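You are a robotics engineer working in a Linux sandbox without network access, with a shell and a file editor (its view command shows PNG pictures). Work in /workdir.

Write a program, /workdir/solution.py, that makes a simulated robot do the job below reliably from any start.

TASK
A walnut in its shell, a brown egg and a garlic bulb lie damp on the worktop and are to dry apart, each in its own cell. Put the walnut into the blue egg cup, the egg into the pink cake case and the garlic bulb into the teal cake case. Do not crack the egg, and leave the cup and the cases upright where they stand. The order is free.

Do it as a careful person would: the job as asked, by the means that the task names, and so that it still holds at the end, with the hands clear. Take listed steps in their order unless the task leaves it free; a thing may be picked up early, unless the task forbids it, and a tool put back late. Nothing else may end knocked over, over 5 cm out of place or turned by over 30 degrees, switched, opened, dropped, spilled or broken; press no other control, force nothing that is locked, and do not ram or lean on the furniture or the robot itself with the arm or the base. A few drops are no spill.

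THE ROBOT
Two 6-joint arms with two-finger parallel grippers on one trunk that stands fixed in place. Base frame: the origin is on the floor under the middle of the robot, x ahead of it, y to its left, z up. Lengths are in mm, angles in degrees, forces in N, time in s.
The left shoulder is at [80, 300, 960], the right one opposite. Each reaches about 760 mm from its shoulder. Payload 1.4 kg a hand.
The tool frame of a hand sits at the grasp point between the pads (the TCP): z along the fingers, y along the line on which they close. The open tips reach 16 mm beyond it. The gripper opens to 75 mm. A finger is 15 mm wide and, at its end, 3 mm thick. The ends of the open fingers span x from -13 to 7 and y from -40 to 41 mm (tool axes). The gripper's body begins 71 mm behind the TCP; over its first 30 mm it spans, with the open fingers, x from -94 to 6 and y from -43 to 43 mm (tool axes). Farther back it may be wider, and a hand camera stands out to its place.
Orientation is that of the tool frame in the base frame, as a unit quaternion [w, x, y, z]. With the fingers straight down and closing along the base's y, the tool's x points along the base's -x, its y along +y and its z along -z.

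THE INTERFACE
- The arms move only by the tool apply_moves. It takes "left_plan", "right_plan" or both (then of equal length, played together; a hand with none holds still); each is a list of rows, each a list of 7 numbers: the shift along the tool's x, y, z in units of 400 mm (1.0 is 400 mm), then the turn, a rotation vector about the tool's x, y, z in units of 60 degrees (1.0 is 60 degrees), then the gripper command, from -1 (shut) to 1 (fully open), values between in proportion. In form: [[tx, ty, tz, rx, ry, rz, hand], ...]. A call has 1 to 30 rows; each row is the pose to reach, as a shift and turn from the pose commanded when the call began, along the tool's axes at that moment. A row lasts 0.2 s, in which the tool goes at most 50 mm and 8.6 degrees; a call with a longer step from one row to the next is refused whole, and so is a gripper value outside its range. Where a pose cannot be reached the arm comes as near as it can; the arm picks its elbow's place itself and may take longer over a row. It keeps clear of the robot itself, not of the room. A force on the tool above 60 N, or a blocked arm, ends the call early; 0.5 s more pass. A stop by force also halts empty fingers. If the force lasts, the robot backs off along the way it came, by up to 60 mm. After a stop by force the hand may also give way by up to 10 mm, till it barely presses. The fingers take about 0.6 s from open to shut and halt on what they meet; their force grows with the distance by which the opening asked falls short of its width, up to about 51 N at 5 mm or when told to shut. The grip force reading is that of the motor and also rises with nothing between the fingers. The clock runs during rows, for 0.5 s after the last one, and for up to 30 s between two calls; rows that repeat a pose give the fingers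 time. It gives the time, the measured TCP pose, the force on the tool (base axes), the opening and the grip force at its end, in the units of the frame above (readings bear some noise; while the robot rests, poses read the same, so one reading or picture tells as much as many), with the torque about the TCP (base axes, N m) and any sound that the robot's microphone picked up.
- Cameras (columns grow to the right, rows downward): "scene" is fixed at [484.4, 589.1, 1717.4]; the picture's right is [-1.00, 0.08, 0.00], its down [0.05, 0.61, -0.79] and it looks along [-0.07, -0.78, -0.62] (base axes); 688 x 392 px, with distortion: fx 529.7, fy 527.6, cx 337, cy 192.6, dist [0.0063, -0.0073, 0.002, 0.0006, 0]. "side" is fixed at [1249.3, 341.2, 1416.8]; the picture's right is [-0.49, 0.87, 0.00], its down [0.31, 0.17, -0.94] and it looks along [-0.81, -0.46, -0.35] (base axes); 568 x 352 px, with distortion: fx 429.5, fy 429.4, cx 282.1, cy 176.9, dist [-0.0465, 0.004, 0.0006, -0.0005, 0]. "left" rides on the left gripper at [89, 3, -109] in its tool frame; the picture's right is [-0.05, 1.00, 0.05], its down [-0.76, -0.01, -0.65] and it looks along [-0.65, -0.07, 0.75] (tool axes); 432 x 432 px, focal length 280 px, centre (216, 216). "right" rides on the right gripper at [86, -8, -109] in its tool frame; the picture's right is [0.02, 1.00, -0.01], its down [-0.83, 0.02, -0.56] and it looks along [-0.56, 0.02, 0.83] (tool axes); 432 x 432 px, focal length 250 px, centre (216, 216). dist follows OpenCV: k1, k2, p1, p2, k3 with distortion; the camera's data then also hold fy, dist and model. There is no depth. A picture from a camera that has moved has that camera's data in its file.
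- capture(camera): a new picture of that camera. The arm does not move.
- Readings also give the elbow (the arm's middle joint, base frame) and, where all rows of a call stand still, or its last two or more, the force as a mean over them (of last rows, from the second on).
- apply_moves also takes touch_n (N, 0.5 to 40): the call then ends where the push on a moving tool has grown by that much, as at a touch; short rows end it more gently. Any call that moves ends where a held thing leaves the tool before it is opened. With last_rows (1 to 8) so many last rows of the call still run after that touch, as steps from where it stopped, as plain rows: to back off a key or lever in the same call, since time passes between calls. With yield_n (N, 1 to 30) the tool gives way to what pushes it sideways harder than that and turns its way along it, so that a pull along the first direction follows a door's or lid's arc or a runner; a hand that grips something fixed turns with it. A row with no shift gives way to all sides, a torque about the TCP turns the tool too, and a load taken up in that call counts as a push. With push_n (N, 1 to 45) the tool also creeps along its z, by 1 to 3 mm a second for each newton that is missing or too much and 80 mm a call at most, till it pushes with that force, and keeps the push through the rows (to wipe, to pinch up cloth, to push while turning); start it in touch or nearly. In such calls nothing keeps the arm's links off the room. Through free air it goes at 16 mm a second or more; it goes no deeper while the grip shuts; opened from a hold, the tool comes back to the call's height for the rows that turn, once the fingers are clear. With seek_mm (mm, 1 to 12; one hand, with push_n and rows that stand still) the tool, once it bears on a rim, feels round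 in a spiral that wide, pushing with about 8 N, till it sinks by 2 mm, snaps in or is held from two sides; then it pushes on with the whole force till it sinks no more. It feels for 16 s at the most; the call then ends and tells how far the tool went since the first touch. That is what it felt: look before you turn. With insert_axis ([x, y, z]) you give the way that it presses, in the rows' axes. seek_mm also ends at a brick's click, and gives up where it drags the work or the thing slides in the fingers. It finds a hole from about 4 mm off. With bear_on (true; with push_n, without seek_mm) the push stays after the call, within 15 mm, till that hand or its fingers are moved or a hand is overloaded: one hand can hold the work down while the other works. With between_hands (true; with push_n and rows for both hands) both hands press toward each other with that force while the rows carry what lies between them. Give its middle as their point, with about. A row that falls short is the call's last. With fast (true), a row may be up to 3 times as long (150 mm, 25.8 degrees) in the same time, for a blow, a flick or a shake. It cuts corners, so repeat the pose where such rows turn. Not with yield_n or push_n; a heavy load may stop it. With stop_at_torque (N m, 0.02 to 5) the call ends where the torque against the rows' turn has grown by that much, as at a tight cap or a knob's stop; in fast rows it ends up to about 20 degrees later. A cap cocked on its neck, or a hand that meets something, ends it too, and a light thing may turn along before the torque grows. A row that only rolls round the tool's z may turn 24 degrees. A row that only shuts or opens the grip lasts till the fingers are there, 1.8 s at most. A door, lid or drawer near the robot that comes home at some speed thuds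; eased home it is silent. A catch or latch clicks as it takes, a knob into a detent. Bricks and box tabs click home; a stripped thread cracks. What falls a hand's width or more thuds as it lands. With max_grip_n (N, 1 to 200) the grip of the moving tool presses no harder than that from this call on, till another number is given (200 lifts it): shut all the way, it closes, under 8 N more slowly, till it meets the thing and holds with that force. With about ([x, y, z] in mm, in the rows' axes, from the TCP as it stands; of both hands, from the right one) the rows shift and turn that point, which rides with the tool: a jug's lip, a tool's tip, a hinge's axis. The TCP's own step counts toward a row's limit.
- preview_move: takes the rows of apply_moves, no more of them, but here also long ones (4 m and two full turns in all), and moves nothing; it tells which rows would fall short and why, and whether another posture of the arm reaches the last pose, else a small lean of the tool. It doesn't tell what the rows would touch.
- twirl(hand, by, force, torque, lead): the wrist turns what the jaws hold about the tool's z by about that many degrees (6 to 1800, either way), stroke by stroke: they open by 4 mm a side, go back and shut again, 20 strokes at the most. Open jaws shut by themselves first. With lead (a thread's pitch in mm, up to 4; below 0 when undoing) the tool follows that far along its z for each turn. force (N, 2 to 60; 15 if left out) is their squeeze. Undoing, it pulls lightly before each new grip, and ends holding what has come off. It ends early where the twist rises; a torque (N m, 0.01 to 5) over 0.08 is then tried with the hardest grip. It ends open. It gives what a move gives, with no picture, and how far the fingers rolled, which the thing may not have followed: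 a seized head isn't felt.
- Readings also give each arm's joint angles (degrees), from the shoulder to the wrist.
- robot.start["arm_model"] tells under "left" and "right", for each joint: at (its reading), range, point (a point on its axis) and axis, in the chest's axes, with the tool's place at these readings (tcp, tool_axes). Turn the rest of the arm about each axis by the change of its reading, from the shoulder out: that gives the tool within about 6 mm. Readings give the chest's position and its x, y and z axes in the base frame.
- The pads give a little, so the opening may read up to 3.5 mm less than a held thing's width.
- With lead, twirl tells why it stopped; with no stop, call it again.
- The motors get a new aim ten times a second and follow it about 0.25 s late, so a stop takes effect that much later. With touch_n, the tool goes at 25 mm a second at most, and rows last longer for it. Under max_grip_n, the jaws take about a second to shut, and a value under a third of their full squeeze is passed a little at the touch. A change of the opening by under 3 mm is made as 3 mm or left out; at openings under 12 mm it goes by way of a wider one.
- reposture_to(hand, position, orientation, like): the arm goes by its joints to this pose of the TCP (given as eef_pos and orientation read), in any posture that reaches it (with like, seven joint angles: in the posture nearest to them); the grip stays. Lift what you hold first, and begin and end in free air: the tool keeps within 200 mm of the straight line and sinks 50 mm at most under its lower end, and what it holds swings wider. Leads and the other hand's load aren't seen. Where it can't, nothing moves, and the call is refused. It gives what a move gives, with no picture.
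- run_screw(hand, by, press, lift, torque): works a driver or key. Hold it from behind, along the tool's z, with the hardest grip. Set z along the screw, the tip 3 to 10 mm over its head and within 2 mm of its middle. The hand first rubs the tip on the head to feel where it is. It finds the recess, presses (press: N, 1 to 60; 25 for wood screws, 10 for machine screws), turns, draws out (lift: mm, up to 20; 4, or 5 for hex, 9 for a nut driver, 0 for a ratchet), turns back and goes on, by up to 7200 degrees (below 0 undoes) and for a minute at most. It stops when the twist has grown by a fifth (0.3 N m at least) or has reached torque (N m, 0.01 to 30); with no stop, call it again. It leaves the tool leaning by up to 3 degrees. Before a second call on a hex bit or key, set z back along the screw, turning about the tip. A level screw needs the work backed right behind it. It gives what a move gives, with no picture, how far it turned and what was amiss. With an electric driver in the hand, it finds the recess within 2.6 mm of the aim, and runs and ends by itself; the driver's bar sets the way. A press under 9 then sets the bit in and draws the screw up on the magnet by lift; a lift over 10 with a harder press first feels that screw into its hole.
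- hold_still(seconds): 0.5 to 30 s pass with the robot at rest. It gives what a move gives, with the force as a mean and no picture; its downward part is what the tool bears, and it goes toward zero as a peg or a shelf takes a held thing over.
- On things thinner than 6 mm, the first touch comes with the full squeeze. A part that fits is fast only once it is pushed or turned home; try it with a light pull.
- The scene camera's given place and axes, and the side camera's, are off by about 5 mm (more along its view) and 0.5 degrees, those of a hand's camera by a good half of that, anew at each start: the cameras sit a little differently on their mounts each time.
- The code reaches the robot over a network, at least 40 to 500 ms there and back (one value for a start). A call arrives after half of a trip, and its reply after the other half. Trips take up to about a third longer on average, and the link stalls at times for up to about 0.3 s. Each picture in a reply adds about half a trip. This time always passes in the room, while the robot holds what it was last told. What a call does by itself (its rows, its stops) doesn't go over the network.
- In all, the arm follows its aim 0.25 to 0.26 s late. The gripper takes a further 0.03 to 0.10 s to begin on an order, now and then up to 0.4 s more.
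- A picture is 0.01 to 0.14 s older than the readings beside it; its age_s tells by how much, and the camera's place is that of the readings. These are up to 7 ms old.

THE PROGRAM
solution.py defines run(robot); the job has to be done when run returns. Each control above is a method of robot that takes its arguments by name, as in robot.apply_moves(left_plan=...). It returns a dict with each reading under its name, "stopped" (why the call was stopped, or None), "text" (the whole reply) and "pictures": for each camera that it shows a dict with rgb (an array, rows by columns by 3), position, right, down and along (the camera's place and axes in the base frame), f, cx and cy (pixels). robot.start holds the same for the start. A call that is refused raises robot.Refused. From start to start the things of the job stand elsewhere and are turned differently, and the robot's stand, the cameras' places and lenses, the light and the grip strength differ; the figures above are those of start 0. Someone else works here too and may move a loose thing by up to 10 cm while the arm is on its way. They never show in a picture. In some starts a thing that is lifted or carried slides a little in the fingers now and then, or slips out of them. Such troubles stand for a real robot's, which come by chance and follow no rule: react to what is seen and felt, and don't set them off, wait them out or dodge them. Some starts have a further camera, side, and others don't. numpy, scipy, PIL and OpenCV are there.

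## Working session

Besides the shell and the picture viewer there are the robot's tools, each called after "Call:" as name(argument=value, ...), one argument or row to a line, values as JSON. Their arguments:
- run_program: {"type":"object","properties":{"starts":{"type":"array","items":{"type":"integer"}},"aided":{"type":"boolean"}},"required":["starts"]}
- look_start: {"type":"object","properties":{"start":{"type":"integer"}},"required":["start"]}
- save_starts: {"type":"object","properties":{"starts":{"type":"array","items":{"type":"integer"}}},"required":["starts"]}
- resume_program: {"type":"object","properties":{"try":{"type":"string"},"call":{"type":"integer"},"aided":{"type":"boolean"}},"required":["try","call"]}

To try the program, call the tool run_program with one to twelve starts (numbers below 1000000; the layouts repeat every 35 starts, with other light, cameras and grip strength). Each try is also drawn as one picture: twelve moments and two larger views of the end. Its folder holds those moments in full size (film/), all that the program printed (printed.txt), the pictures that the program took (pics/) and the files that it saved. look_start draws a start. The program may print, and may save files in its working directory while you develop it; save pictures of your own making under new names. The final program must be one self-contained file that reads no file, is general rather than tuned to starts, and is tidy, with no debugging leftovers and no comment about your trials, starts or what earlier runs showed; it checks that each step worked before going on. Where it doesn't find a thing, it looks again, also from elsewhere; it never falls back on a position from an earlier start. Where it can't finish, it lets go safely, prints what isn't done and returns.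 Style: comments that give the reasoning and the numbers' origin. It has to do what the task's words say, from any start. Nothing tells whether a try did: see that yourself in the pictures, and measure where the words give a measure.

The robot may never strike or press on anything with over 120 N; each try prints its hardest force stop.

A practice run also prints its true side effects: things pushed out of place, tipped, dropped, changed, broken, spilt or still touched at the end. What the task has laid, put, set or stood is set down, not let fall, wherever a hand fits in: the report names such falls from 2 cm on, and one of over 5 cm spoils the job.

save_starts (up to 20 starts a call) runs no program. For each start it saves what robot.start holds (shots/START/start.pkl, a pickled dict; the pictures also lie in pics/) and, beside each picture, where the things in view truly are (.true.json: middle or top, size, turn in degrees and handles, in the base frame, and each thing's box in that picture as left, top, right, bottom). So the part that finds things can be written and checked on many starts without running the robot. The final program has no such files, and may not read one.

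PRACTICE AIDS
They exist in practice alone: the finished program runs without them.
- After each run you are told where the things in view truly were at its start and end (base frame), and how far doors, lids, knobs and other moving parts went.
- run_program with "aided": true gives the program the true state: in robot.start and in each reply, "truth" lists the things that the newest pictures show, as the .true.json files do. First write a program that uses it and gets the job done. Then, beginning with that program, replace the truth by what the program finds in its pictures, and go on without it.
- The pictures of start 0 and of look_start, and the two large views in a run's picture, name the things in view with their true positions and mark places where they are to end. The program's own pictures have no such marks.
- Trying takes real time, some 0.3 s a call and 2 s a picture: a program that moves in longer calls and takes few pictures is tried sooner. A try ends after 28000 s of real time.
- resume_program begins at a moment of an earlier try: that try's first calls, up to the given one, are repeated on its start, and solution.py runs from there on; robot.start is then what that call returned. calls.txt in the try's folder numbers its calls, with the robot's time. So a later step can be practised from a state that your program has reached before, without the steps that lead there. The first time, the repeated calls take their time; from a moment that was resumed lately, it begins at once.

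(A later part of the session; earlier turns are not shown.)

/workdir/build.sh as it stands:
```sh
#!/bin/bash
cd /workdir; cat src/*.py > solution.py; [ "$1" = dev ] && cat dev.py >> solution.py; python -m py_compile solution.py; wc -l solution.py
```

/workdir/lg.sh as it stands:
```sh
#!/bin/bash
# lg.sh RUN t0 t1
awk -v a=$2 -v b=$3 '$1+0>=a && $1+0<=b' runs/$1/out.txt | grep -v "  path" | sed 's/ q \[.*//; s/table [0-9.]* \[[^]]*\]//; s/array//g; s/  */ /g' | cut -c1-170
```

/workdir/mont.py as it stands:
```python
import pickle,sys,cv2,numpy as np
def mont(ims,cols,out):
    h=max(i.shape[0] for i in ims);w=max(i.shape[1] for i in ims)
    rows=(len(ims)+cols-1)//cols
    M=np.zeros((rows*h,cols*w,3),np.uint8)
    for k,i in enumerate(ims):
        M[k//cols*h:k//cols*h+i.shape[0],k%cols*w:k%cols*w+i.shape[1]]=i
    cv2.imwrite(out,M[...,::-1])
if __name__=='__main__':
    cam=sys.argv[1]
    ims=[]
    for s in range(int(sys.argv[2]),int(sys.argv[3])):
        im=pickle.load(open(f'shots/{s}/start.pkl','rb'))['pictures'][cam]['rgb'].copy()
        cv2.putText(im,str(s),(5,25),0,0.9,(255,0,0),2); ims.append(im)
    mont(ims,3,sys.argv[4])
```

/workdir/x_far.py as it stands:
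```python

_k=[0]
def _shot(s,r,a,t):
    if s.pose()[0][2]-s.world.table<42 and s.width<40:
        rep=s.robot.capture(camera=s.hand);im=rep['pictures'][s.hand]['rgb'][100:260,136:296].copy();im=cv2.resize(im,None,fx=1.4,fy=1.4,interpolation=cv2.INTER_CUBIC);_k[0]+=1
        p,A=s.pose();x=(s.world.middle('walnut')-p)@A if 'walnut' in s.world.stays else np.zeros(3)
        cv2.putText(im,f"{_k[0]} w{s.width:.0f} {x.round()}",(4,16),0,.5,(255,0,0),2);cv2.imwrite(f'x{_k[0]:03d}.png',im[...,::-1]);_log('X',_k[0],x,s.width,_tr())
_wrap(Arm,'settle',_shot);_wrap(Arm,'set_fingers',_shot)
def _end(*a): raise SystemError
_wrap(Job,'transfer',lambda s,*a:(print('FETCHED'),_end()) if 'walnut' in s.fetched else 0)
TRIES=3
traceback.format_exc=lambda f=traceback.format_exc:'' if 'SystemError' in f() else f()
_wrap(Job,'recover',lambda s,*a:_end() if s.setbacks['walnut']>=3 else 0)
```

View /workdir/v/a.png

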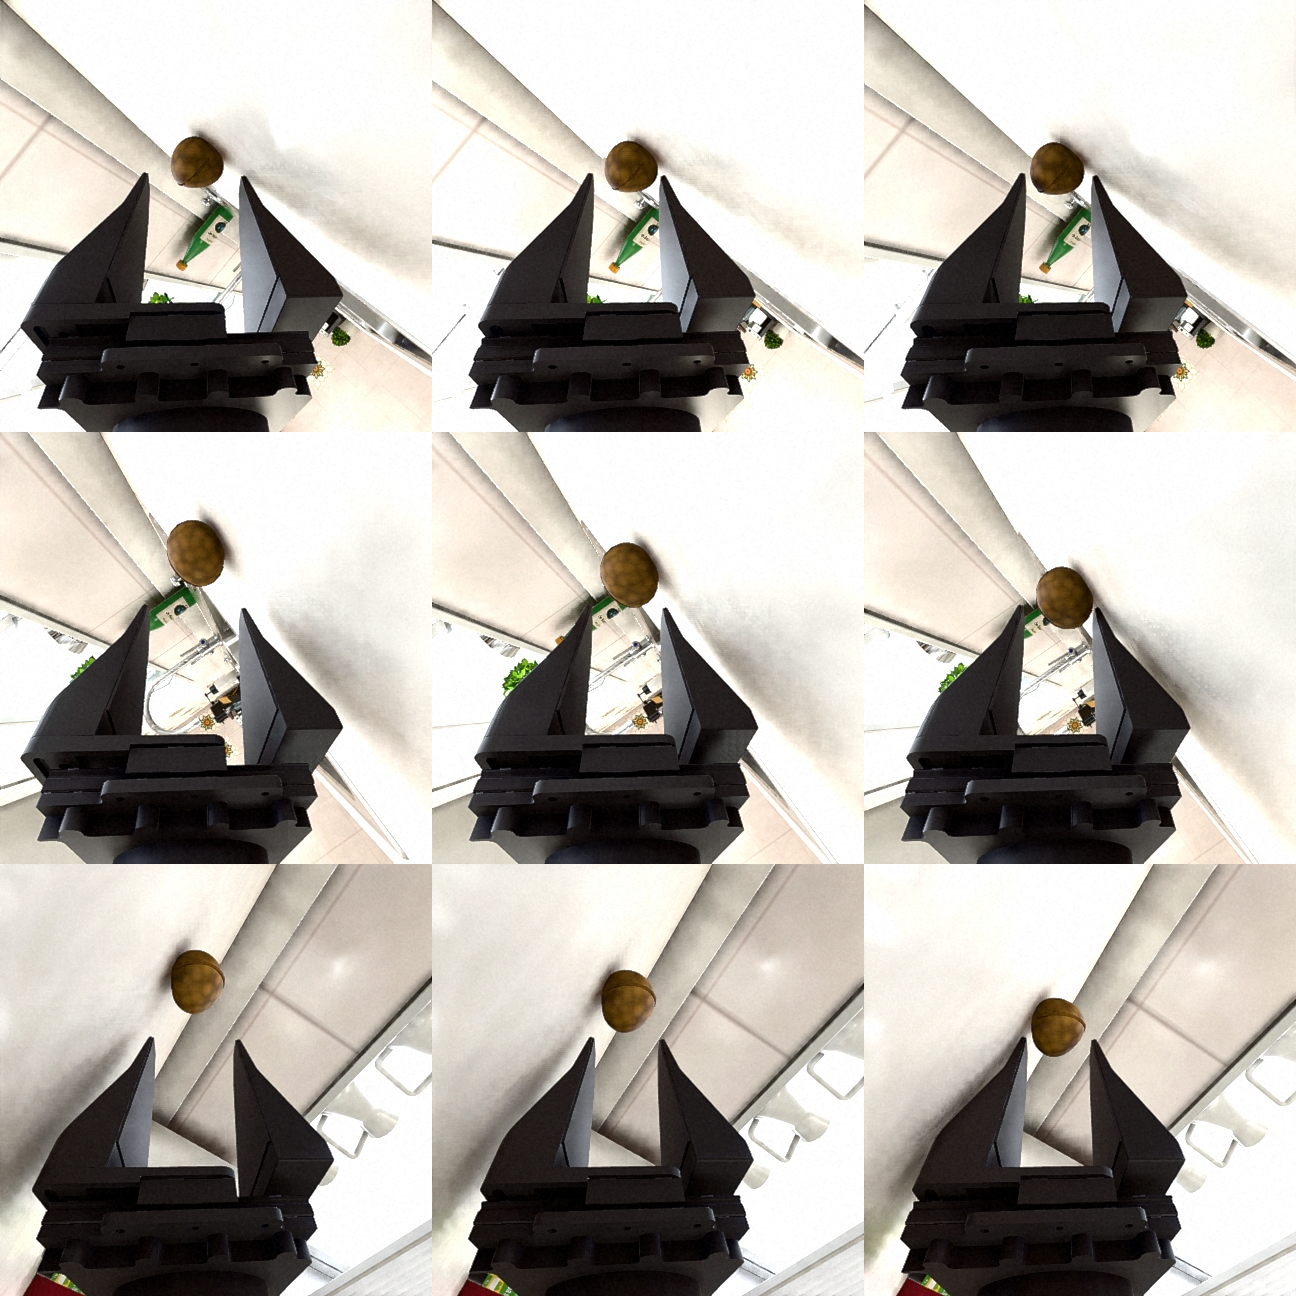

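```bash
cd /workdir && ./build.sh dev && cat x_far.py >> solution.py && cat src/10_things.py src/20_arm.py
```

```text
1519 solution.py
import copy
from dataclasses import dataclass

import cv2
import numpy as np
from scipy import linalg, ndimage
from scipy.spatial.transform import Rotation

UP = np.array([0.0, 0.0, 1.0])
HANDS = ("left", "right")
CAMERAS = ("scene", "side", *HANDS)

# ------------------------------------------------------------------ things

JOBS = {"walnut": "blue cup", "egg": "pink case", "garlic": "teal case"}
# Nominal sizes; each thing's own scale is fitted from the pictures. The loose
# things are ellipsoids (half length, half width, half height), the cells are
# stacks of circles (radius, height over the worktop).
HALF_AXES = {"egg": (27.0, 20.8, 20.0), "walnut": (17.0, 14.3, 14.1),
             "garlic": (21.2, 21.2, 20.3)}
CASE = ((21.6, 0.5), (31.7, 28.5))
CIRCLES = {"pink case": CASE, "teal case": CASE,
           "blue cup": ((17.8, 0.5), (21.1, 24.0), (22.1, 46.8))}
NAMES = (*CIRCLES, *HALF_AXES)  # the least mistakable first
# Colour against the white worktop, in the plane of log(R/G) and log(G/B),
# which cancels cast and exposure: hue, its tolerance (degrees), least chroma.
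COLOURS = {"walnut": (63, 24, 0.25), "egg": (38, 27, 0.18),
           "blue cup": (-128, 32, 0.22), "pink case": (-22, 30, 0.22),
           "teal case": (180, 25, 0.45)}
# Where a thing's middle goes between the pads: 8 to 10 mm behind the tips, so
# that it hangs well into its cell while the tips are still above the rim.
GRIP_POINT = {"walnut": (-1, 0, 8), "egg": (-1, 0, 6), "garlic": (-1, 0, 6)}
# Closing pads squeeze a smooth shell outward, along the hand camera's line of sight.
CREEP = {"walnut": 1.0, "egg": 2.0, "garlic": 0.0}
GRIP_FORCE = 16  # over twenty times an egg's weight, and half of what cracks it
LET_GO = 7.0  # the pads give by 1 mm, and the opening changes in steps of 3 mm or more


def length(v):
    return np.linalg.norm(v, axis=-1)


def unit(v):
    return v / np.maximum(length(v), 1e-9)[..., None]


def lack(value, least):
    return np.maximum(least - value, 0)


def disc(radius, step):
    """A grid of level offsets that fills a circle."""
    steps = step * np.arange(-(radius // step), radius // step + 1)
    grid = np.stack(np.meshgrid(steps, steps, [0.0]), -1).reshape(-1, 3)
    return grid[length(grid) <= radius]


def turn(rotation_vector):
    """Rotation matrices of rotation vectors in degrees."""
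    return Rotation.from_rotvec(rotation_vector, degrees=True).as_matrix()


def turn_of(matrix):
    return Rotation.from_matrix(matrix).as_rotvec(degrees=True)


def half_height(name):
    return HALF_AXES[name][2] if name in HALF_AXES else CIRCLES[name][-1][1] / 2


def extent(name, directions, oval=(0.0, 0.0)):
    """How far the thing reaches from its middle along unit directions.

    oval is the cosine and sine of twice the long axis's heading. In this form
    the heading enters linearly, and (0, 0) stands for a heading not yet known.
    """
    x, y, z = np.moveaxis(directions, -1, 0)
    if name in CIRCLES:
        return np.max([r * np.hypot(x, y) + (h - half_height(name)) * z
                       for r, h in CIRCLES[name]], axis=0)
    a, b, c = np.square(HALF_AXES[name])
    lengthwise = oval[0] * (x * x - y * y) + oval[1] * 2 * x * y
    return np.sqrt(np.abs((a + b) / 2 * (x * x + y * y) + (a - b) / 2 * lengthwise + c * z * z))


# -------------------------------------------------------- the arm's geometry

# Links as robot.start["arm_model"] gives them. The last two joint axes cross
# at WRIST (tool frame), so the inverse kinematics has a closed form.
SHOULDER_OUT, UPPER_ARM, FOREARM, FOREARM_BEND, WRIST_LINK = 20.0, 264.0, 252.25, 13.76, 74.0
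WRIST = np.array([-44.0, 0.0, -166.3])
PIVOT = {"left": np.array([60.0, 300.0, 960.0]), "right": np.array([60.0, -300.0, 960.0])}
# Swing, shoulder, elbow (from straight on), wrist pitch, wrist yaw, roll.
JOINT_LOW = np.array([-148.0, -88.0, FOREARM_BEND + 4, -88.0, -88.0, -118.0])
JOINT_HIGH = np.array([148.0, 118.0, 175.0, 88.0, 88.0, 118.0])
LEAST_BEND = 6.0  # a straighter elbow gains under 1 mm, and its angle goes wild
TRAVEL_BEND = 16.0  # 5 mm short of full stretch, where a turning wrist cannot flip the elbow
OPEN = 75.0


def attitude(azimuth, tilt, roll):
    """Tool axes: fingers tilted from straight down toward an azimuth, then rolled."""
    angles = np.stack(np.broadcast_arrays(azimuth, 180.0 - np.asarray(tilt), roll), -1)
    return Rotation.from_euler("ZYZ", angles, degrees=True).as_matrix()


def forward(hand, joints):
    """TCP places and tool axes for rows of joint angles."""
    swing, shoulder, elbow, pitch, yaw, roll = np.atleast_2d(joints).T
    lean = shoulder + elbow + pitch
    links = np.radians([shoulder, shoulder + elbow - FOREARM_BEND, lean])
    lengths = np.array([UPPER_ARM, FOREARM, WRIST_LINK])
    plane = turn(swing[:, None] * UP)
    in_plane = np.stack([SHOULDER_OUT + lengths @ np.sin(links), 0 * swing, lengths @ np.cos(links)], -1)
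    axes = plane @ Rotation.from_euler("YXZ", np.c_[lean, yaw, roll], degrees=True).as_matrix()
    return PIVOT[hand] + np.einsum("nij,nj->ni", plane, in_plane) - axes @ WRIST, axes


def inverse(hand, places, axes, least_bend=0.0):
    """Joint angles for rows of poses, and by how many mm the arm is too short."""
    axes = np.reshape(axes, (-1, 3, 3))
    wrist = places + axes @ WRIST - PIVOT[hand]
    swing = np.degrees(np.arctan2(wrist[:, 1], wrist[:, 0]))
    m = turn(-swing[:, None] * UP) @ axes
    lean = np.arctan2(m[:, 0, 2], m[:, 2, 2]) % (2 * np.pi)
    yaw, roll = -np.arcsin(np.clip(m[:, 1, 2], -1, 1)), np.arctan2(m[:, 1, 0], m[:, 1, 1])
    out = np.hypot(wrist[:, 0], wrist[:, 1]) - SHOULDER_OUT - WRIST_LINK * np.sin(lean)
    up = wrist[:, 2] - WRIST_LINK * np.cos(lean)
    cos = (out ** 2 + up ** 2 - UPPER_ARM ** 2 - FOREARM ** 2) / (2 * UPPER_ARM * FOREARM)
    bend = np.maximum(np.arccos(np.clip(cos, -1, 1)), np.radians(least_bend))
    span = FOREARM * np.sin(bend), UPPER_ARM + FOREARM * np.cos(bend)
    shoulder = np.arctan2(out, up) - np.arctan2(*span)
    elbow = bend + np.radians(FOREARM_BEND)
    joints = np.c_[swing, np.degrees([shoulder, elbow, lean - shoulder - elbow, yaw, roll]).T]
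    return joints, np.hypot(out, up) - np.hypot(*span)


# A finger is a wedge: (z, least x, greatest x, thickness) of its sections in
# the tool frame, from the data sheet and its outline in the hand camera.
FINGER = np.array([(16, -5, 7, 3.5), (0, -16, 7, 4.5), (-16, -27, 7, 6.5),
                   (-38, -43, 8, 16.0), (-62, -60, 9, 25.0)])
PAD_CORNER = (7, 0, 16)  # the one that comes nearest to the worktop


def finger_corners(side, opening):
    """Corners of the sections of one finger (side -1 or 1): sections x 4 x 3."""
    return np.array([[(x, side * (opening / 2 + t), z) for x in (low, high) for t in (0, thickness)]
                     for z, low, high, thickness in FINGER])
```

Call:
run_program(
  starts=[381],
  aided=true,
)

```text
start 381: the program ran to its end; ended at 208 s after 173 calls; force stops 0; side effects: none; picture: runs/042_start381/film.png
truly, at the start (base frame, mm): walnut middle [768.0, -69.0, 932.0], turned 34.0 degrees; egg cup middle [465.0, 86.0, 942.0], turned -171.0 degrees; egg middle [586.0, -250.0, 938.0], turned -122.0 degrees; silicone cake case middle [456.0, -205.0, 933.0], turned -63.0 degrees; garlic middle [485.0, -404.0, 937.0], turned -117.0 degrees; silicone cake case middle [601.0, -443.0, 933.0], turned 140.0 degrees; dishwasher start button middle [312.0, -405.0, 779.0], slid to -0.0 (shut 0.0, open 2.0); dishwasher program dial middle [317.0, -155.0, 785.0], turned to 0.0 degrees (shut 0.0, open 240.0); checked tea towel middle [382.0, 211.0, 607.0], its own corners [[389.0, 308.0, 361.0], [384.0, 115.0, 354.0], [383.0, 106.0, 537.0], [394.0, 305.0, 536.0]], 4% lying open; right sink cupboard door middle [459.0, 319.0, 509.0], turned to 0.0 degrees (shut 0.0, open 80.0); dishwasher door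 middle [358.0, -243.0, 475.0], turned to -0.0 degrees (shut 0.0, open 88.0)
truly, at the end (base frame, mm): walnut middle [611.0, -115.0, 933.0], turned 7.0 degrees; egg cup middle [465.0, 86.0, 942.0], turned -171.0 degrees; egg middle [586.0, -250.0, 938.0], turned -122.0 degrees; silicone cake case middle [456.0, -205.0, 933.0], turned -63.0 degrees; garlic middle [485.0, -404.0, 937.0], turned -117.0 degrees; silicone cake case middle [601.0, -443.0, 933.0], turned 140.0 degrees; dishwasher program dial middle [317.0, -155.0, 785.0], turned to 0.0 degrees (shut 0.0, open 240.0); green tea jar middle [843.0, -448.0, 975.0], turned -106.0 degrees; checked tea towel middle [382.0, 211.0, 607.0], its own corners [[389.0, 308.0, 361.0], [384.0, 115.0, 354.0], [383.0, 106.0, 537.0], [394.0, 305.0, 536.0]], 4% lying open
truly, parts that move: dishwasher start button slides from 0 (shut) to 2 (open) mm: -0 at the start, -0 to -0 on the way, -0 at the end; dishwasher program dial turns from 0 (shut) to 240 (open) degrees: 0 at the start, 0 to 0 on the way, 0 at the end; right sink cupboard door turns from 0 (shut) to 80 (open) degrees: 0 at the start, 0 to 0 on the way, 0 at the end; dishwasher door turns from 0 (shut) to 88 (open) degrees: -0 at the start, -0 to -0 on the way, -0 at the end
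Setback: stopped in row 3 (right hand): the held thing left the tool; the commanded pose is now the measured one.
Setback: stopped in row 1 (right hand): the held thing left the tool; the commanded pose is now the measured one.
Setback: stopped in row 1 (right hand): the held thing left the tool; the commanded pose is now the measured one.
FETCHED
```

```bash
cd /workdir && ./lg.sh 042_start381 14 215 | grep -v "PLAN look" | head -130; python -c "
import cv2,glob
from mont import mont
ims=[cv2.imread(f)[...,::-1] for f in sorted(glob.glob('runs/042_start381/x*.png'))]
mont(ims,7,'v/a.png')"
```

```text
14 VIEW 5 right .b.... 
18 VIEW 6 right w..... 
18 PLAN grasp walnut right r 738 [ 7.3 63.9 -43.5 3.5 0. 14.3 10.7] slope 38 w 29.6 strain [0.] gaps [ 0. 47.8]
22 VIEW 7 right w..... 
22 PLAN grasp walnut right r 737 [ 9.4 63.8 -42.8 4.3 0. 12.8 10.9] slope 38 w 29.8 strain [0.] gaps [ 0. 48.2]
25 settle err [-3.9 -0.6 5.7] Fz -0.9 
28 settle err [-0.8 0.6 2. ] Fz 0.4 
28 VIEW 8 right w..... 
31 settle err [-0.8 0.3 3. ] Fz -1.7 
31 VIEW 9 right w..... 
33 fingers (np.float64(36.84887309490073),) 37.0 0.1 tcp [743.1 -78.5 29.8] 
33 X 1 [ 5.7 2.4 22.9] 37.0 
36 settle err [-0.8 0.2 1.4] Fz 0.0 
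36 X 2 [10.9 0.3 17.5] 37.0 
36 VIEW 10 right w..... 
40 settle err [-5.6 -1.9 -1. ] Fz 0.0 
40 X 3 [ 5.2 -0.7 19.3] 37.0 
45 settle err [-4.6 0.6 1.5] Fz 2.0 
45 X 4 [ 6. -2.1 16.9] 37.0 
45 VIEW 11 right w..... 
49 fingers (np.float64(33.74887309490073),) 33.7 0.1 tcp [744.1 -74.7 22.9] 
49 X 5 [ 4.2 -2.8 17. ] 33.7 
51 fingers (np.float64(30.64887309490073),) 30.7 0.1 tcp [745.4 -74.6 22. ] lnut@767,-66,14/0
51 X 6 [ 3.7 -2.6 15.5] 30.7 
52 fingers (np.float64(27.548873094900728),) 28.6 4.5 tcp [745.4 -74.9 22.3] 
52 X 7 [ 3.7 -2.2 15.8] 28.6 
54 fingers (np.float64(24.448873094900726),) 28.6 4.9 tcp [745.3 -74.6 21.9] 
54 X 8 [ 3.6 -2.7 15.6] 28.6 
56 fingers (0,) 28.0 13.9 tcp [747.1 -74.6 21.9] lnut@769,-66,14/0
56 X 9 [ 3.6 -1.5 14.1] 28.0 
58 !! stopped in row 3 (right hand): the held thing left the tool; the commanded pose is now the measured one
58 PRINT Setback: stopped in row 3 (right hand): the held thing left the tool; the commanded pose is now the measured one.
59 fingers (0,) 0.0 4.4 tcp [736.9 -84. 17.5] lnut@771,-62,14/0
59 X 10 [0. 0. 0.] 0.0 
61 fingers (12.0,) 12.0 0.0 tcp [736.7 -85.8 26. ] 
61 X 11 [0. 0. 0.] 12.0 
65 settle err [ 0.9 1.7 -1.1] Fz 0.8 
70 VIEW 12 scene wbepgt {'walnut': ([762.8, -65.9])} 
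70 VIEW 13 side wbepgt 
75 VIEW 14 right .b.... 
82 VIEW 15 right w..... 
82 PLAN grasp walnut right r 741 [ 9.8 66.2 -48.3 5.3 0. 13.5 9. ] slope 43 w 29.4 strain [0.] gaps [-0. 43.4]
86 VIEW 16 right w..... 
86 PLAN grasp walnut right r 741 [ 11.1 66.2 -48.2 5.3 0. 13.5 9.5] slope 43 w 29.5 strain [0.] gaps [ 0. 42.9]
86 settle err [-7. 2. -2.8] Fz -1.6 
90 settle err [-2.7 -0.2 1.9] Fz -1.5 
90 VIEW 17 right w..... 
93 settle err [-0.8 -0.6 1.9] Fz 0.5 
93 VIEW 18 right w..... 
95 fingers (np.float64(36.450201090135224),) 37.2 0.1 tcp [741.8 -65.7 34.9] 
95 X 12 [17.1 0.3 23.9] 37.2 
98 settle err [-1. 1. 0.7] Fz -0.7 
98 X 13 [12.8 -0.5 18.2] 37.2 
98 VIEW 19 right w..... 
101 settle err [0.4 0.5 1. ] Fz 0.4 lnut@772,-63,14/0
101 X 14 [ 8.8 3.6 14.9] 37.2 
107 settle err [0.6 0.2 2.4] Fz 1.3 
107 X 15 [ 7. 2. 13.9] 37.2 
107 VIEW 20 right w..... 
110 fingers (np.float64(33.35020109013522),) 34.2 0.0 tcp [751.3 -68.1 24.1] 
110 X 16 [ 7.6 -0.5 13.3] 34.2 
112 fingers (np.float64(30.25020109013522),) 30.9 0.0 tcp [750.7 -67.9 22.6] lnut@773,-63,14/0
112 X 17 [ 6.9 -2. 13.2] 30.9 
114 fingers (np.float64(27.15020109013522),) 28.8 5.3 tcp [751.2 -68.9 22.8] 
114 X 18 [ 6.2 -1.2 13.3] 28.8 
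116 fingers (np.float64(24.050201090135218),) 28.8 5.5 tcp [751.2 -68.9 22.8] 
116 X 19 [ 6.2 -1.2 13.3] 28.8 
118 fingers (0,) 28.6 14.7 tcp [752.2 -68.1 23. ] lnut@774,-63,14/0
118 X 20 [ 6.8 -0.7 12.2] 28.6 
124 !! stopped in row 1 (right hand): the held thing left the tool; the commanded pose is now the measured one
124 PRINT Setback: stopped in row 1 (right hand): the held thing left the tool; the commanded pose is now the measured one.
125 !! stopped in row 1 (right hand): the held thing left the tool; the commanded pose is now the measured one
125 PRINT Setback: stopped in row 1 (right hand): the held thing left the tool; the commanded pose is now the measured one.
126 fingers (0,) 0.0 5.6 tcp [747.3 -73.2 36.4] lnut@794,-80,15/29
126 X 21 [0. 0. 0.] 0.0 
128 fingers (12.0,) 12.0 0.0 tcp [747.2 -72.8 36.4] 
128 X 22 [0. 0. 0.] 12.0 
132 settle err [ 5.4 -0.1 -4.2] Fz -0.6 
137 VIEW 21 scene wbepgt {'walnut': ([785.3, -86.5])} 
137 VIEW 22 side wbepgt 
141 VIEW 23 right .b.... 
148 VIEW 24 right w..... 
148 PLAN grasp walnut right r 756 [ 10.5 69.7 -55.1 6.2 0. 15.9 10.8] slope 50 w 29.4 strain [0.] gaps [ 0. 33.3]
152 VIEW 25 right w..... 
152 PLAN grasp walnut right r 756 [ 12.6 69.7 -55. 7. 0. 14.6 10.9] slope 50 w 29.4 strain [0.] gaps [ 0. 33.]
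156 settle err [-4.5 -1.6 -1.2] Fz 1.7 
159 settle err [0.1 0.4 1.5] Fz 0.2 
159 VIEW 26 right w..... 
162 settle err [-1.4 0.1 1.9] Fz -0.7 
162 VIEW 27 right w..... 
164 fingers (np.float64(36.41486748955137),) 37.4 0.0 tcp [756.6 -80.4 37.7] 
164 X 23 [23.2 0.8 29.1] 37.4 
168 settle err [-0.2 1.2 0.8] Fz 0.4 
168 X 24 [16. 0.4 19.3] 37.4 
168 VIEW 28 right w..... 
173 settle err [0.7 1. 0. ] Fz 0.0 
173 X 25 [10. 3.4 14.8] 37.4 
178 settle err [ 0.3 -0.5 2. ] Fz 1.5 
178 X 26 [ 7.7 2. 15.2] 37.4 
178 VIEW 29 right w..... 
181 fingers (np.float64(33.31486748955137),) 34.2 0.0 tcp [772.2 -85.4 23.6] 
181 X 27 [ 8. 0.6 13.1] 34.2 
183 fingers (np.float64(30.214867489551366),) 30.9 0.1 tcp [771.8 -85.2 22.3] 
183 X 28 [ 7.6 -0.7 13. ] 30.9 
185 fingers (np.float64(27.114867489551365),) 29.0 5.4 tcp [771.6 -86.5 22.7] lnut@793,-80,15/30
185 X 29 [ 6.7 -0.1 14. ] 29.0 
186 fingers (np.float64(24.014867489551364),) 29.0 5.2 tcp [771.6 -86.4 22.3] 
186 X 30 [ 6.6 -0.5 13.7] 29.0 
188 fingers (0,) 28.6 14.8 tcp [771.9 -87.3 22.5] 
188 X 31 [ 5.9 0.2 14. ] 28.6 
192 settle err [-1.9 -9.1 -5.3] Fz -0.6 lnut@787,-90,18/32
192 X 32 [0. 0. 0.] 28.6 
192 load [ 6.6 0. 13.9] 28.6
192 VIEW 30 right ...... 
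192 PLAN rest pink case right r 569 [ -8.8 34.1 3.3 -179.1 -23.1 0. ] slope 2 w 35.6 strain [0.] gaps [13.9 45.4]
192 carry [ 5 12 12 13 13 13 13 13 13 14 13 14 11] 0.1s
197 travel err [-1.9 3.1 -6.2] lnut@608,-113,16/85
199 settle err [-0.6 -1.2 1.1] Fz -1.3 lnut@609,-117,16/85
199 X 33 [0. 0. 0.] 28.6 
201 fingers (35.6,) 35.6 0.0 tcp [ 597.9 -121. 31.8] lnut@611,-115,15/80
201 X 34 [ 8.8 -0.6 15. ] 35.6 
203 fingers (32.4,) 32.6 0.1 tcp [ 598. -120.9 32.3] lnut@611,-116,15/81
203 X 35 [ 9.1 -0.6 15.4] 32.6 
207 settle err [-0.2 3.5 -1.2] Fz -3.4 
207 PRINT FETCHED
207 PRINT 
207 END
```

View /workdir/v/a.png

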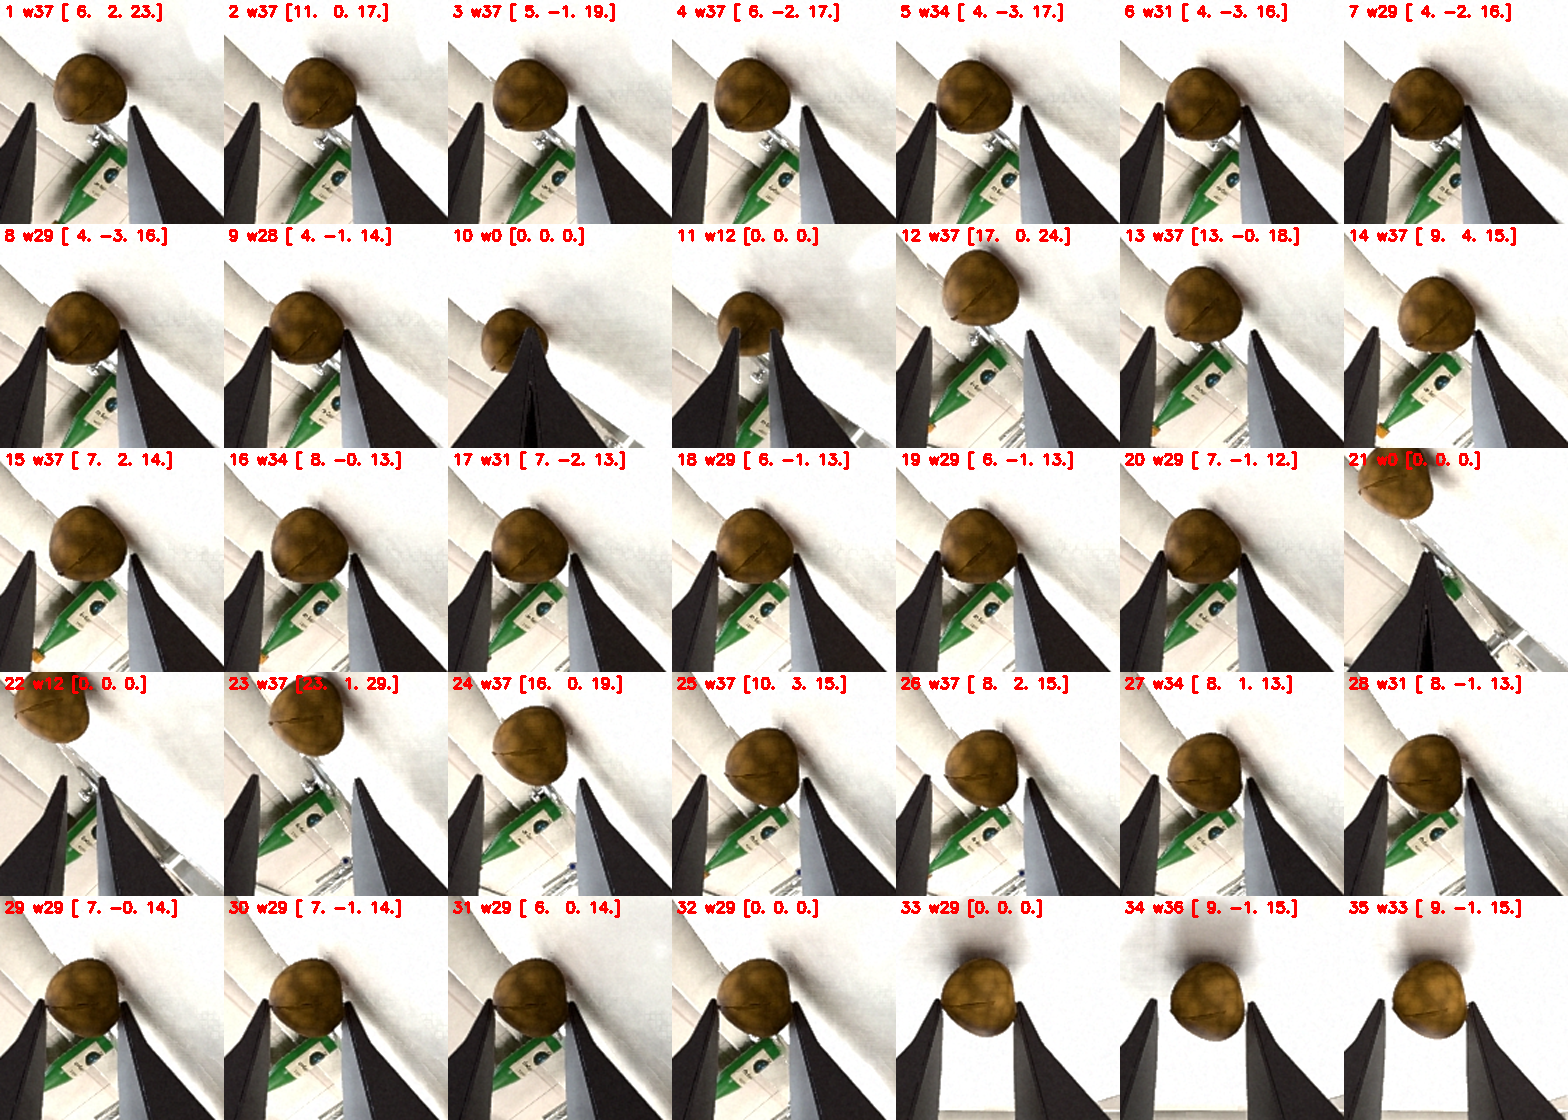

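```bash
cd /workdir && cat src/40_map.py | head -230; cat rp.py; ls shots | wc -l; ls shots/0 shots/0/pics
```

```text
# ------------------------------------------------------------------- the map

# Spreads of what is unknown. A fixed camera or an arm's foot is off by 5 mm,
# the former also by 0.5 degrees. The 2 to 6 degrees by which a hand is off are
# put down to its joints, mostly the wrist's: a part that stays, a part that
# drifts over 40 degrees of that joint's turn, and some play.
SHIFT_SPREAD = 5.0
FIXED_SPREAD = np.array([3.0, 3.0, 3.0, 0.7, 0.7, 0.7])
JOINT_SPREAD = np.array([0.6, 0.4, 0.4, 2.2, 1.4, 2.4])
JOINT_DRIFT = np.array([0.3, 0.2, 0.2, 0.25, 0.9, 0.3])
JOINT_PLAY = np.array([0.13, 0.07, 0.04, 0.06, 0.1, 0.06])
DRIFT_SPAN = 40.0
# As the elbow straightens past 42 degrees (97 % of the arm's length), the hand
# strays from its reading by a further 0.3 mm a degree.
STRETCHED, STRETCH_SPREAD = 42.0, 0.32
# The search for the worktop begins 50 mm under the shoulders.
TABLE_GUESS, TABLE_SPREAD, SCALE_SPREAD = 910.0, 15.0, 0.025
BLUR_SPREAD = 0.0015  # radians, half a pixel: blur shifts all edges of a camera alike
# A thing counts as moved where that lowers the fit's sum of squares this much.
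MOVE_EVIDENCE = 40.0


class Map:
    """The things' places and the cameras' errors, fitted together to all outlines.

    A shot is a camera pose as read: six joint angles for a hand camera, place
    and rotation vector for a fixed one. A stay is a thing from one move of it
    to the next, so pictures from before a move still tell the cameras' errors.
    """

    def __init__(self):
        self.mounts = {}
        self.cameras, self.shots = [], np.empty((0, 6))
        self.kinds, self.stays, self.outlines = [], {}, {}
        self.fit = {"table": np.zeros((1, 1)), "scale": np.zeros((len(NAMES), 1)),
                    "camera": np.zeros((len(CAMERAS), 7)), "stay": np.empty((0, 4)),
                    "error": np.empty((0, 6))}
        self.held, self.placed, self.refuted = None, set(), []

    @property
    def table(self):
        return TABLE_GUESS + self.fit["table"][0, 0]

    def scale(self, name):
        return 1 + self.fit["scale"][NAMES.index(name), 0]

    def foot(self, name):
        return np.append(self.fit["stay"][self.stays[name], :2], self.table)

    def middle(self, name):
        return self.foot(name) + self.scale(name) * half_height(name) * UP

    def oval(self, name):
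        oval = self.fit["stay"][self.stays[name], 2:] if name in self.stays else np.zeros(2)
        return oval / max(1.0, length(oval))

    def width(self, name, directions):
        return 2 * self.scale(name) * extent(name, directions, self.oval(name))

    def sought(self):
        """The things that should stand on the worktop."""
        return [name for name in NAMES if name != self.held and name not in self.placed]

    def filled(self, cell):
        return any(JOBS[thing] == cell for thing in self.placed)

    def astray(self, places):
        """How far places lie beyond the known free worktop: 30 mm round where things have stood."""
        ways = turn(np.arange(0, 360, 15)[:, None] * UP)[:, :2, 0].T
        bounds = (self.fit["stay"][:, :2] @ ways).max(0, initial=-1e4) + 30
        return np.maximum((places[:, :2] @ ways - bounds).max(1), 0)

    def begin_stay(self, name, place):
        self.stays[name] = len(self.kinds)
        self.kinds.append(NAMES.index(name))
        self.fit["stay"] = np.vstack([self.fit["stay"], [*place[:2], 0, 0]])

    def shift(self, camera, shots, fit=None):
        """How far the camera is out of place as a whole at rows of shots."""
        steady, growing = (fit or self.fit)["camera"][CAMERAS.index(camera), 1:].reshape(2, 3)
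        return steady + growing * lack(shots[..., 2:3], STRETCHED) * (camera in HANDS)

    def tool_poses(self, hand, joints):
        """Where the tool truly is at rows of joint readings."""
        places, axes = forward(hand, joints + self.error(hand, joints))
        return places + self.shift(hand, joints), axes

    def camera_poses(self, camera, shots):
        if camera not in HANDS:
            return shots[:, :3], turn(shots[:, 3:])
        places, axes = forward(camera, shots)
        return places + axes @ self.mounts[camera][0], axes @ self.mounts[camera][1]

    def likeness(self, camera, shots):
        """Covariances, 6 x given x stored, of these shots' errors with the stored ones'."""
        same = np.array([other == camera for other in self.cameras])
        if camera not in HANDS:
            return FIXED_SPREAD[:, None, None] ** 2 * np.tile(same, (len(shots), 1))
        near = np.exp(-0.5 * ((shots.T[:, :, None] - self.shots.T[:, None]) / DRIFT_SPAN) ** 2)
        return (JOINT_SPREAD[:, None, None] ** 2 + JOINT_DRIFT[:, None, None] ** 2 * near) * same

    def error_stiffness(self):
        rows = [self.likeness(camera, shot[None]) for camera, shot in zip(self.cameras, self.shots)]
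        return np.linalg.inv(np.concatenate(rows, axis=1) + JOINT_PLAY[:, None, None] ** 2 * np.eye(len(rows)))

    def error(self, camera, shots):
        """True minus read, as expected from the shots so far, with the play as it was at the last."""
        if camera not in self.cameras:
            return np.zeros_like(shots)
        pull = np.einsum("jmn,nj->jm", self.error_stiffness(), self.fit["error"])
        steady = np.einsum("jkm,jm->kj", self.likeness(camera, np.atleast_2d(shots)), pull)
        return steady.reshape(shots.shape) + JOINT_PLAY ** 2 * pull[:, self.last_shot(camera)]

    def last_shot(self, camera):
        return max(k for k, other in enumerate(self.cameras) if other == camera)

    def misfit(self, fit, owners, normals):
        """By how many standard deviations each grazing plane misses its thing."""
        origins, axes = np.zeros((len(self.shots), 3)), np.zeros((len(self.shots), 3, 3))
        for camera in set(self.cameras):
            own = np.array(self.cameras) == camera
            origins[own], axes[own] = self.camera_poses(camera, (self.shots + fit["error"])[own])
            origins[own] += self.shift(camera, self.shots[own], fit)
        kind, shot = owners["scale"], owners["error"]
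        (table,), (scale,), (blur, *_), (x, y, *oval), _ = (fit[key][owners[key]].T for key in fit)
        normals = np.einsum("nij,nj->ni", axes[shot], normals)
        feet = np.c_[x, y, TABLE_GUESS + table] - origins[shot]
        reach = np.choose(kind, [extent(n, normals, oval) + half_height(n) * normals[:, 2] for n in NAMES])
        # An edge is good to about a pixel; the garlic is lumpy besides.
        spread = np.hypot(np.where(kind == NAMES.index("garlic"), 1.8, 0.5), 0.003 * length(feet))
        return ((normals * feet).sum(1) + (1 + scale) * reach + blur * length(feet)) / spread

    def solve(self):
        """Gauss-Newton with an ever narrower Cauchy loss; gives the remaining cost."""
        shot, stay = np.repeat(list(self.outlines), [len(n) for n in self.outlines.values()], axis=0).T
        owners = {"table": 0 * shot, "scale": np.array(self.kinds)[stay], "stay": stay, "error": shot,
                  "camera": np.array([CAMERAS.index(camera) for camera in self.cameras])[shot]}
        data = owners, np.concatenate(list(self.outlines.values()))
        errors = np.einsum("jmn,jk->mjnk", self.error_stiffness(), np.eye(6)).reshape(self.shots.size, -1)
        cameras = np.array([BLUR_SPREAD, *[SHIFT_SPREAD] * 3, *[STRETCH_SPREAD] * 3] * len(CAMERAS))
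        prior = linalg.block_diag(TABLE_SPREAD ** -2, np.eye(len(NAMES)) / SCALE_SPREAD ** 2, np.diag(cameras ** -2),
                                  np.diag([0, 0, 2.0, 2.0] * len(self.kinds)), errors)
        values = np.concatenate([part.ravel() for part in self.fit.values()])
        for width in (30.0, 8.0, 3.0, 1.0, 1.0, 1.0):
            misses, blocks = self.misfit(self.fit, *data), []
            for key, part in self.fit.items():
                block = np.zeros((len(misses), *part.shape))
                for column, nudge in enumerate(1e-4 * np.eye(part.shape[1])):
                    nudged = self.misfit({**self.fit, key: part + nudge}, *data)
                    block[np.arange(len(misses)), owners[key], column] = (nudged - misses) / 1e-4
                blocks.append(block.reshape(len(misses), -1))
            slopes = np.hstack(blocks)
            weighted = slopes.T / (1 + (misses / width) ** 2)
            values -= np.linalg.solve(weighted @ slopes + prior + 1e-4 * np.eye(len(values)),
                                      weighted @ misses + prior @ values)
            parts = np.split(values.copy(), np.cumsum([part.size for part in self.fit.values()]))
            self.fit = {key: new.reshape(old.shape) for (key, old), new in zip(self.fit.items(), parts)}
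        return np.log1p(self.misfit(self.fit, *data) ** 2).sum() + values @ prior @ values

    def find(self, view, name):
        """Where the picture shows the thing on the worktop, or None."""
        if name in self.stays:
            centre = self.middle(name)
            if view.shows(view.project(centre + 0.5 * view.rim(name, centre, 8))).sum() < 5:
                return None
            radius = 130  # as far as it may be moved, and the map's error
        else:
            # The things lie together, within the arms' reach.
            feet = [self.foot(other) for other in self.stays] or [[400.0, 0.0, self.table]]
            centre, radius = np.mean(feet, axis=0) + half_height(name) * UP, 520 if self.stays else 1000
        spots = centre + disc(radius, 5.0)
        taken = [self.middle(other) for other in self.stays if other != name]
        for place in taken + [place for other, place in self.refuted if other == name]:
            spots = spots[length((spots - place)[:, :2]) > 36]
        if name in self.stays:
            # To a camera that skims the worktop, no place on it makes up for an error in height.
            spots = np.vstack([spots, view.around(centre, 14)])
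        middle, score = search(view, name, spots, 0.15 * (length(spots - centre) / radius) ** 2)
        return search(view, name, view.around(middle, 8))[0] if score > 0.6 else None

    def shows_placed(self, view, thing):
        """Whether the picture shows the thing in its cell, within 20 mm of where that stood."""
        cell = JOBS[thing]
        return cell in self.stays and match_filled(view, thing, self.foot(cell) + disc(20, 2.0)).max() > 0.75

    def take_in(self, view, shot, names):
        """Seek these things in the picture and refit; gives the names of those seen."""
        error = self.error(view.camera, shot)
        (origin,), (view.axes,) = self.camera_poses(view.camera, (shot + error)[None])
        view.origin = origin + self.shift(view.camera, shot)
        known = sorted(self.stays, key=lambda name: length(self.middle(name) - view.origin))
        seen, robot_mask = {}, view.hidden.copy()
        for name in known + [name for name in names if name not in self.stays]:
            middle = self.find(view, name) if name in names and not self.filled(name) else None
            if middle is not None:
                normals = outline(view, name, middle, self.oval(name))
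                if len(normals) >= 9:
                    seen[name] = middle, normals
                    if name not in self.stays:
                        self.begin_stay(name, middle)
            if name in self.stays:
                middle = self.middle(name) if middle is None else middle
                view.hide(middle + view.rim(name, middle, 16, self.oval(name)), 1)
        view.hidden = robot_mask
        if not seen:
            return set()
        if view.camera in HANDS or view.camera not in self.cameras:
            self.cameras.append(view.camera)
            self.shots = np.vstack([self.shots, shot])
            self.fit["error"] = np.vstack([self.fit["error"], error])

        def suppose(moved):
            trial = copy.deepcopy(self)
            for name, (middle, normals) in seen.items():
                if name in moved:
                    trial.begin_stay(name, middle)
                trial.outlines[self.last_shot(view.camera), trial.stays[name]] = normals
            return trial.solve() + MOVE_EVIDENCE * len(moved), moved, trial

        best = suppose([])
        surprise = {name: length(seen[name][0] - self.middle(name)) for name in seen}
        for name in sorted(seen, key=surprise.get, reverse=True):
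            if surprise[name] > 4:
                best = min(best, suppose(best[1] + [name]), key=lambda guess: guess[0])
        self.__dict__.update(best[2].__dict__)
        return set(seen)


import sys,pickle,copy,glob,os,re,numpy as np
np.set_printoptions(precision=1,suppress=True,linewidth=200)
ORD=['walnut','blue cup','egg','pink case','garlic','teal case']
def replay(d,hook):
    src=open(d+'/solution.py').read();base,rest=src.split('# ---- dev instrumentation')
    G={'__name__':'__main__'};exec(base,G)
    start,log=pickle.load(open(d+'/log.pkl','rb'));S={'i':0,'t':0,'T':dict(zip(ORD,start.get('truth',[])))}
    class R:
        Refused=KeyError
        def __getattr__(s,k):
            def f(**kw):
                while log[S['i']][0]!=k: 
                    assert log[S['i']][0]=='capture';S['i']+=1
                S['i']+=1;S['t']=log[S['i']-1][2].get('time',S['t']);return log[S['i']-1][2]
            return f
    r=R();r.start=start;G['print']=lambda *a:0
    def before(cls,name,g):
        f=getattr(G[cls],name)
        def h(*a,**k): g(*a);return f(*a,**k)
        setattr(G[cls],name,h)
    hook(G,S,before)
    try: G['run'](r)
    except (IndexError,AssertionError) as e: pass
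40
shots/0:
pics
start.pkl

shots/0/pics:
000_left.json
000_left.png
000_left.true.json
000_right.json
000_right.png
000_right.true.json
000_scene.json
000_scene.png
000_scene.true.json
000_side.json
000_side.png
000_side.true.json
```

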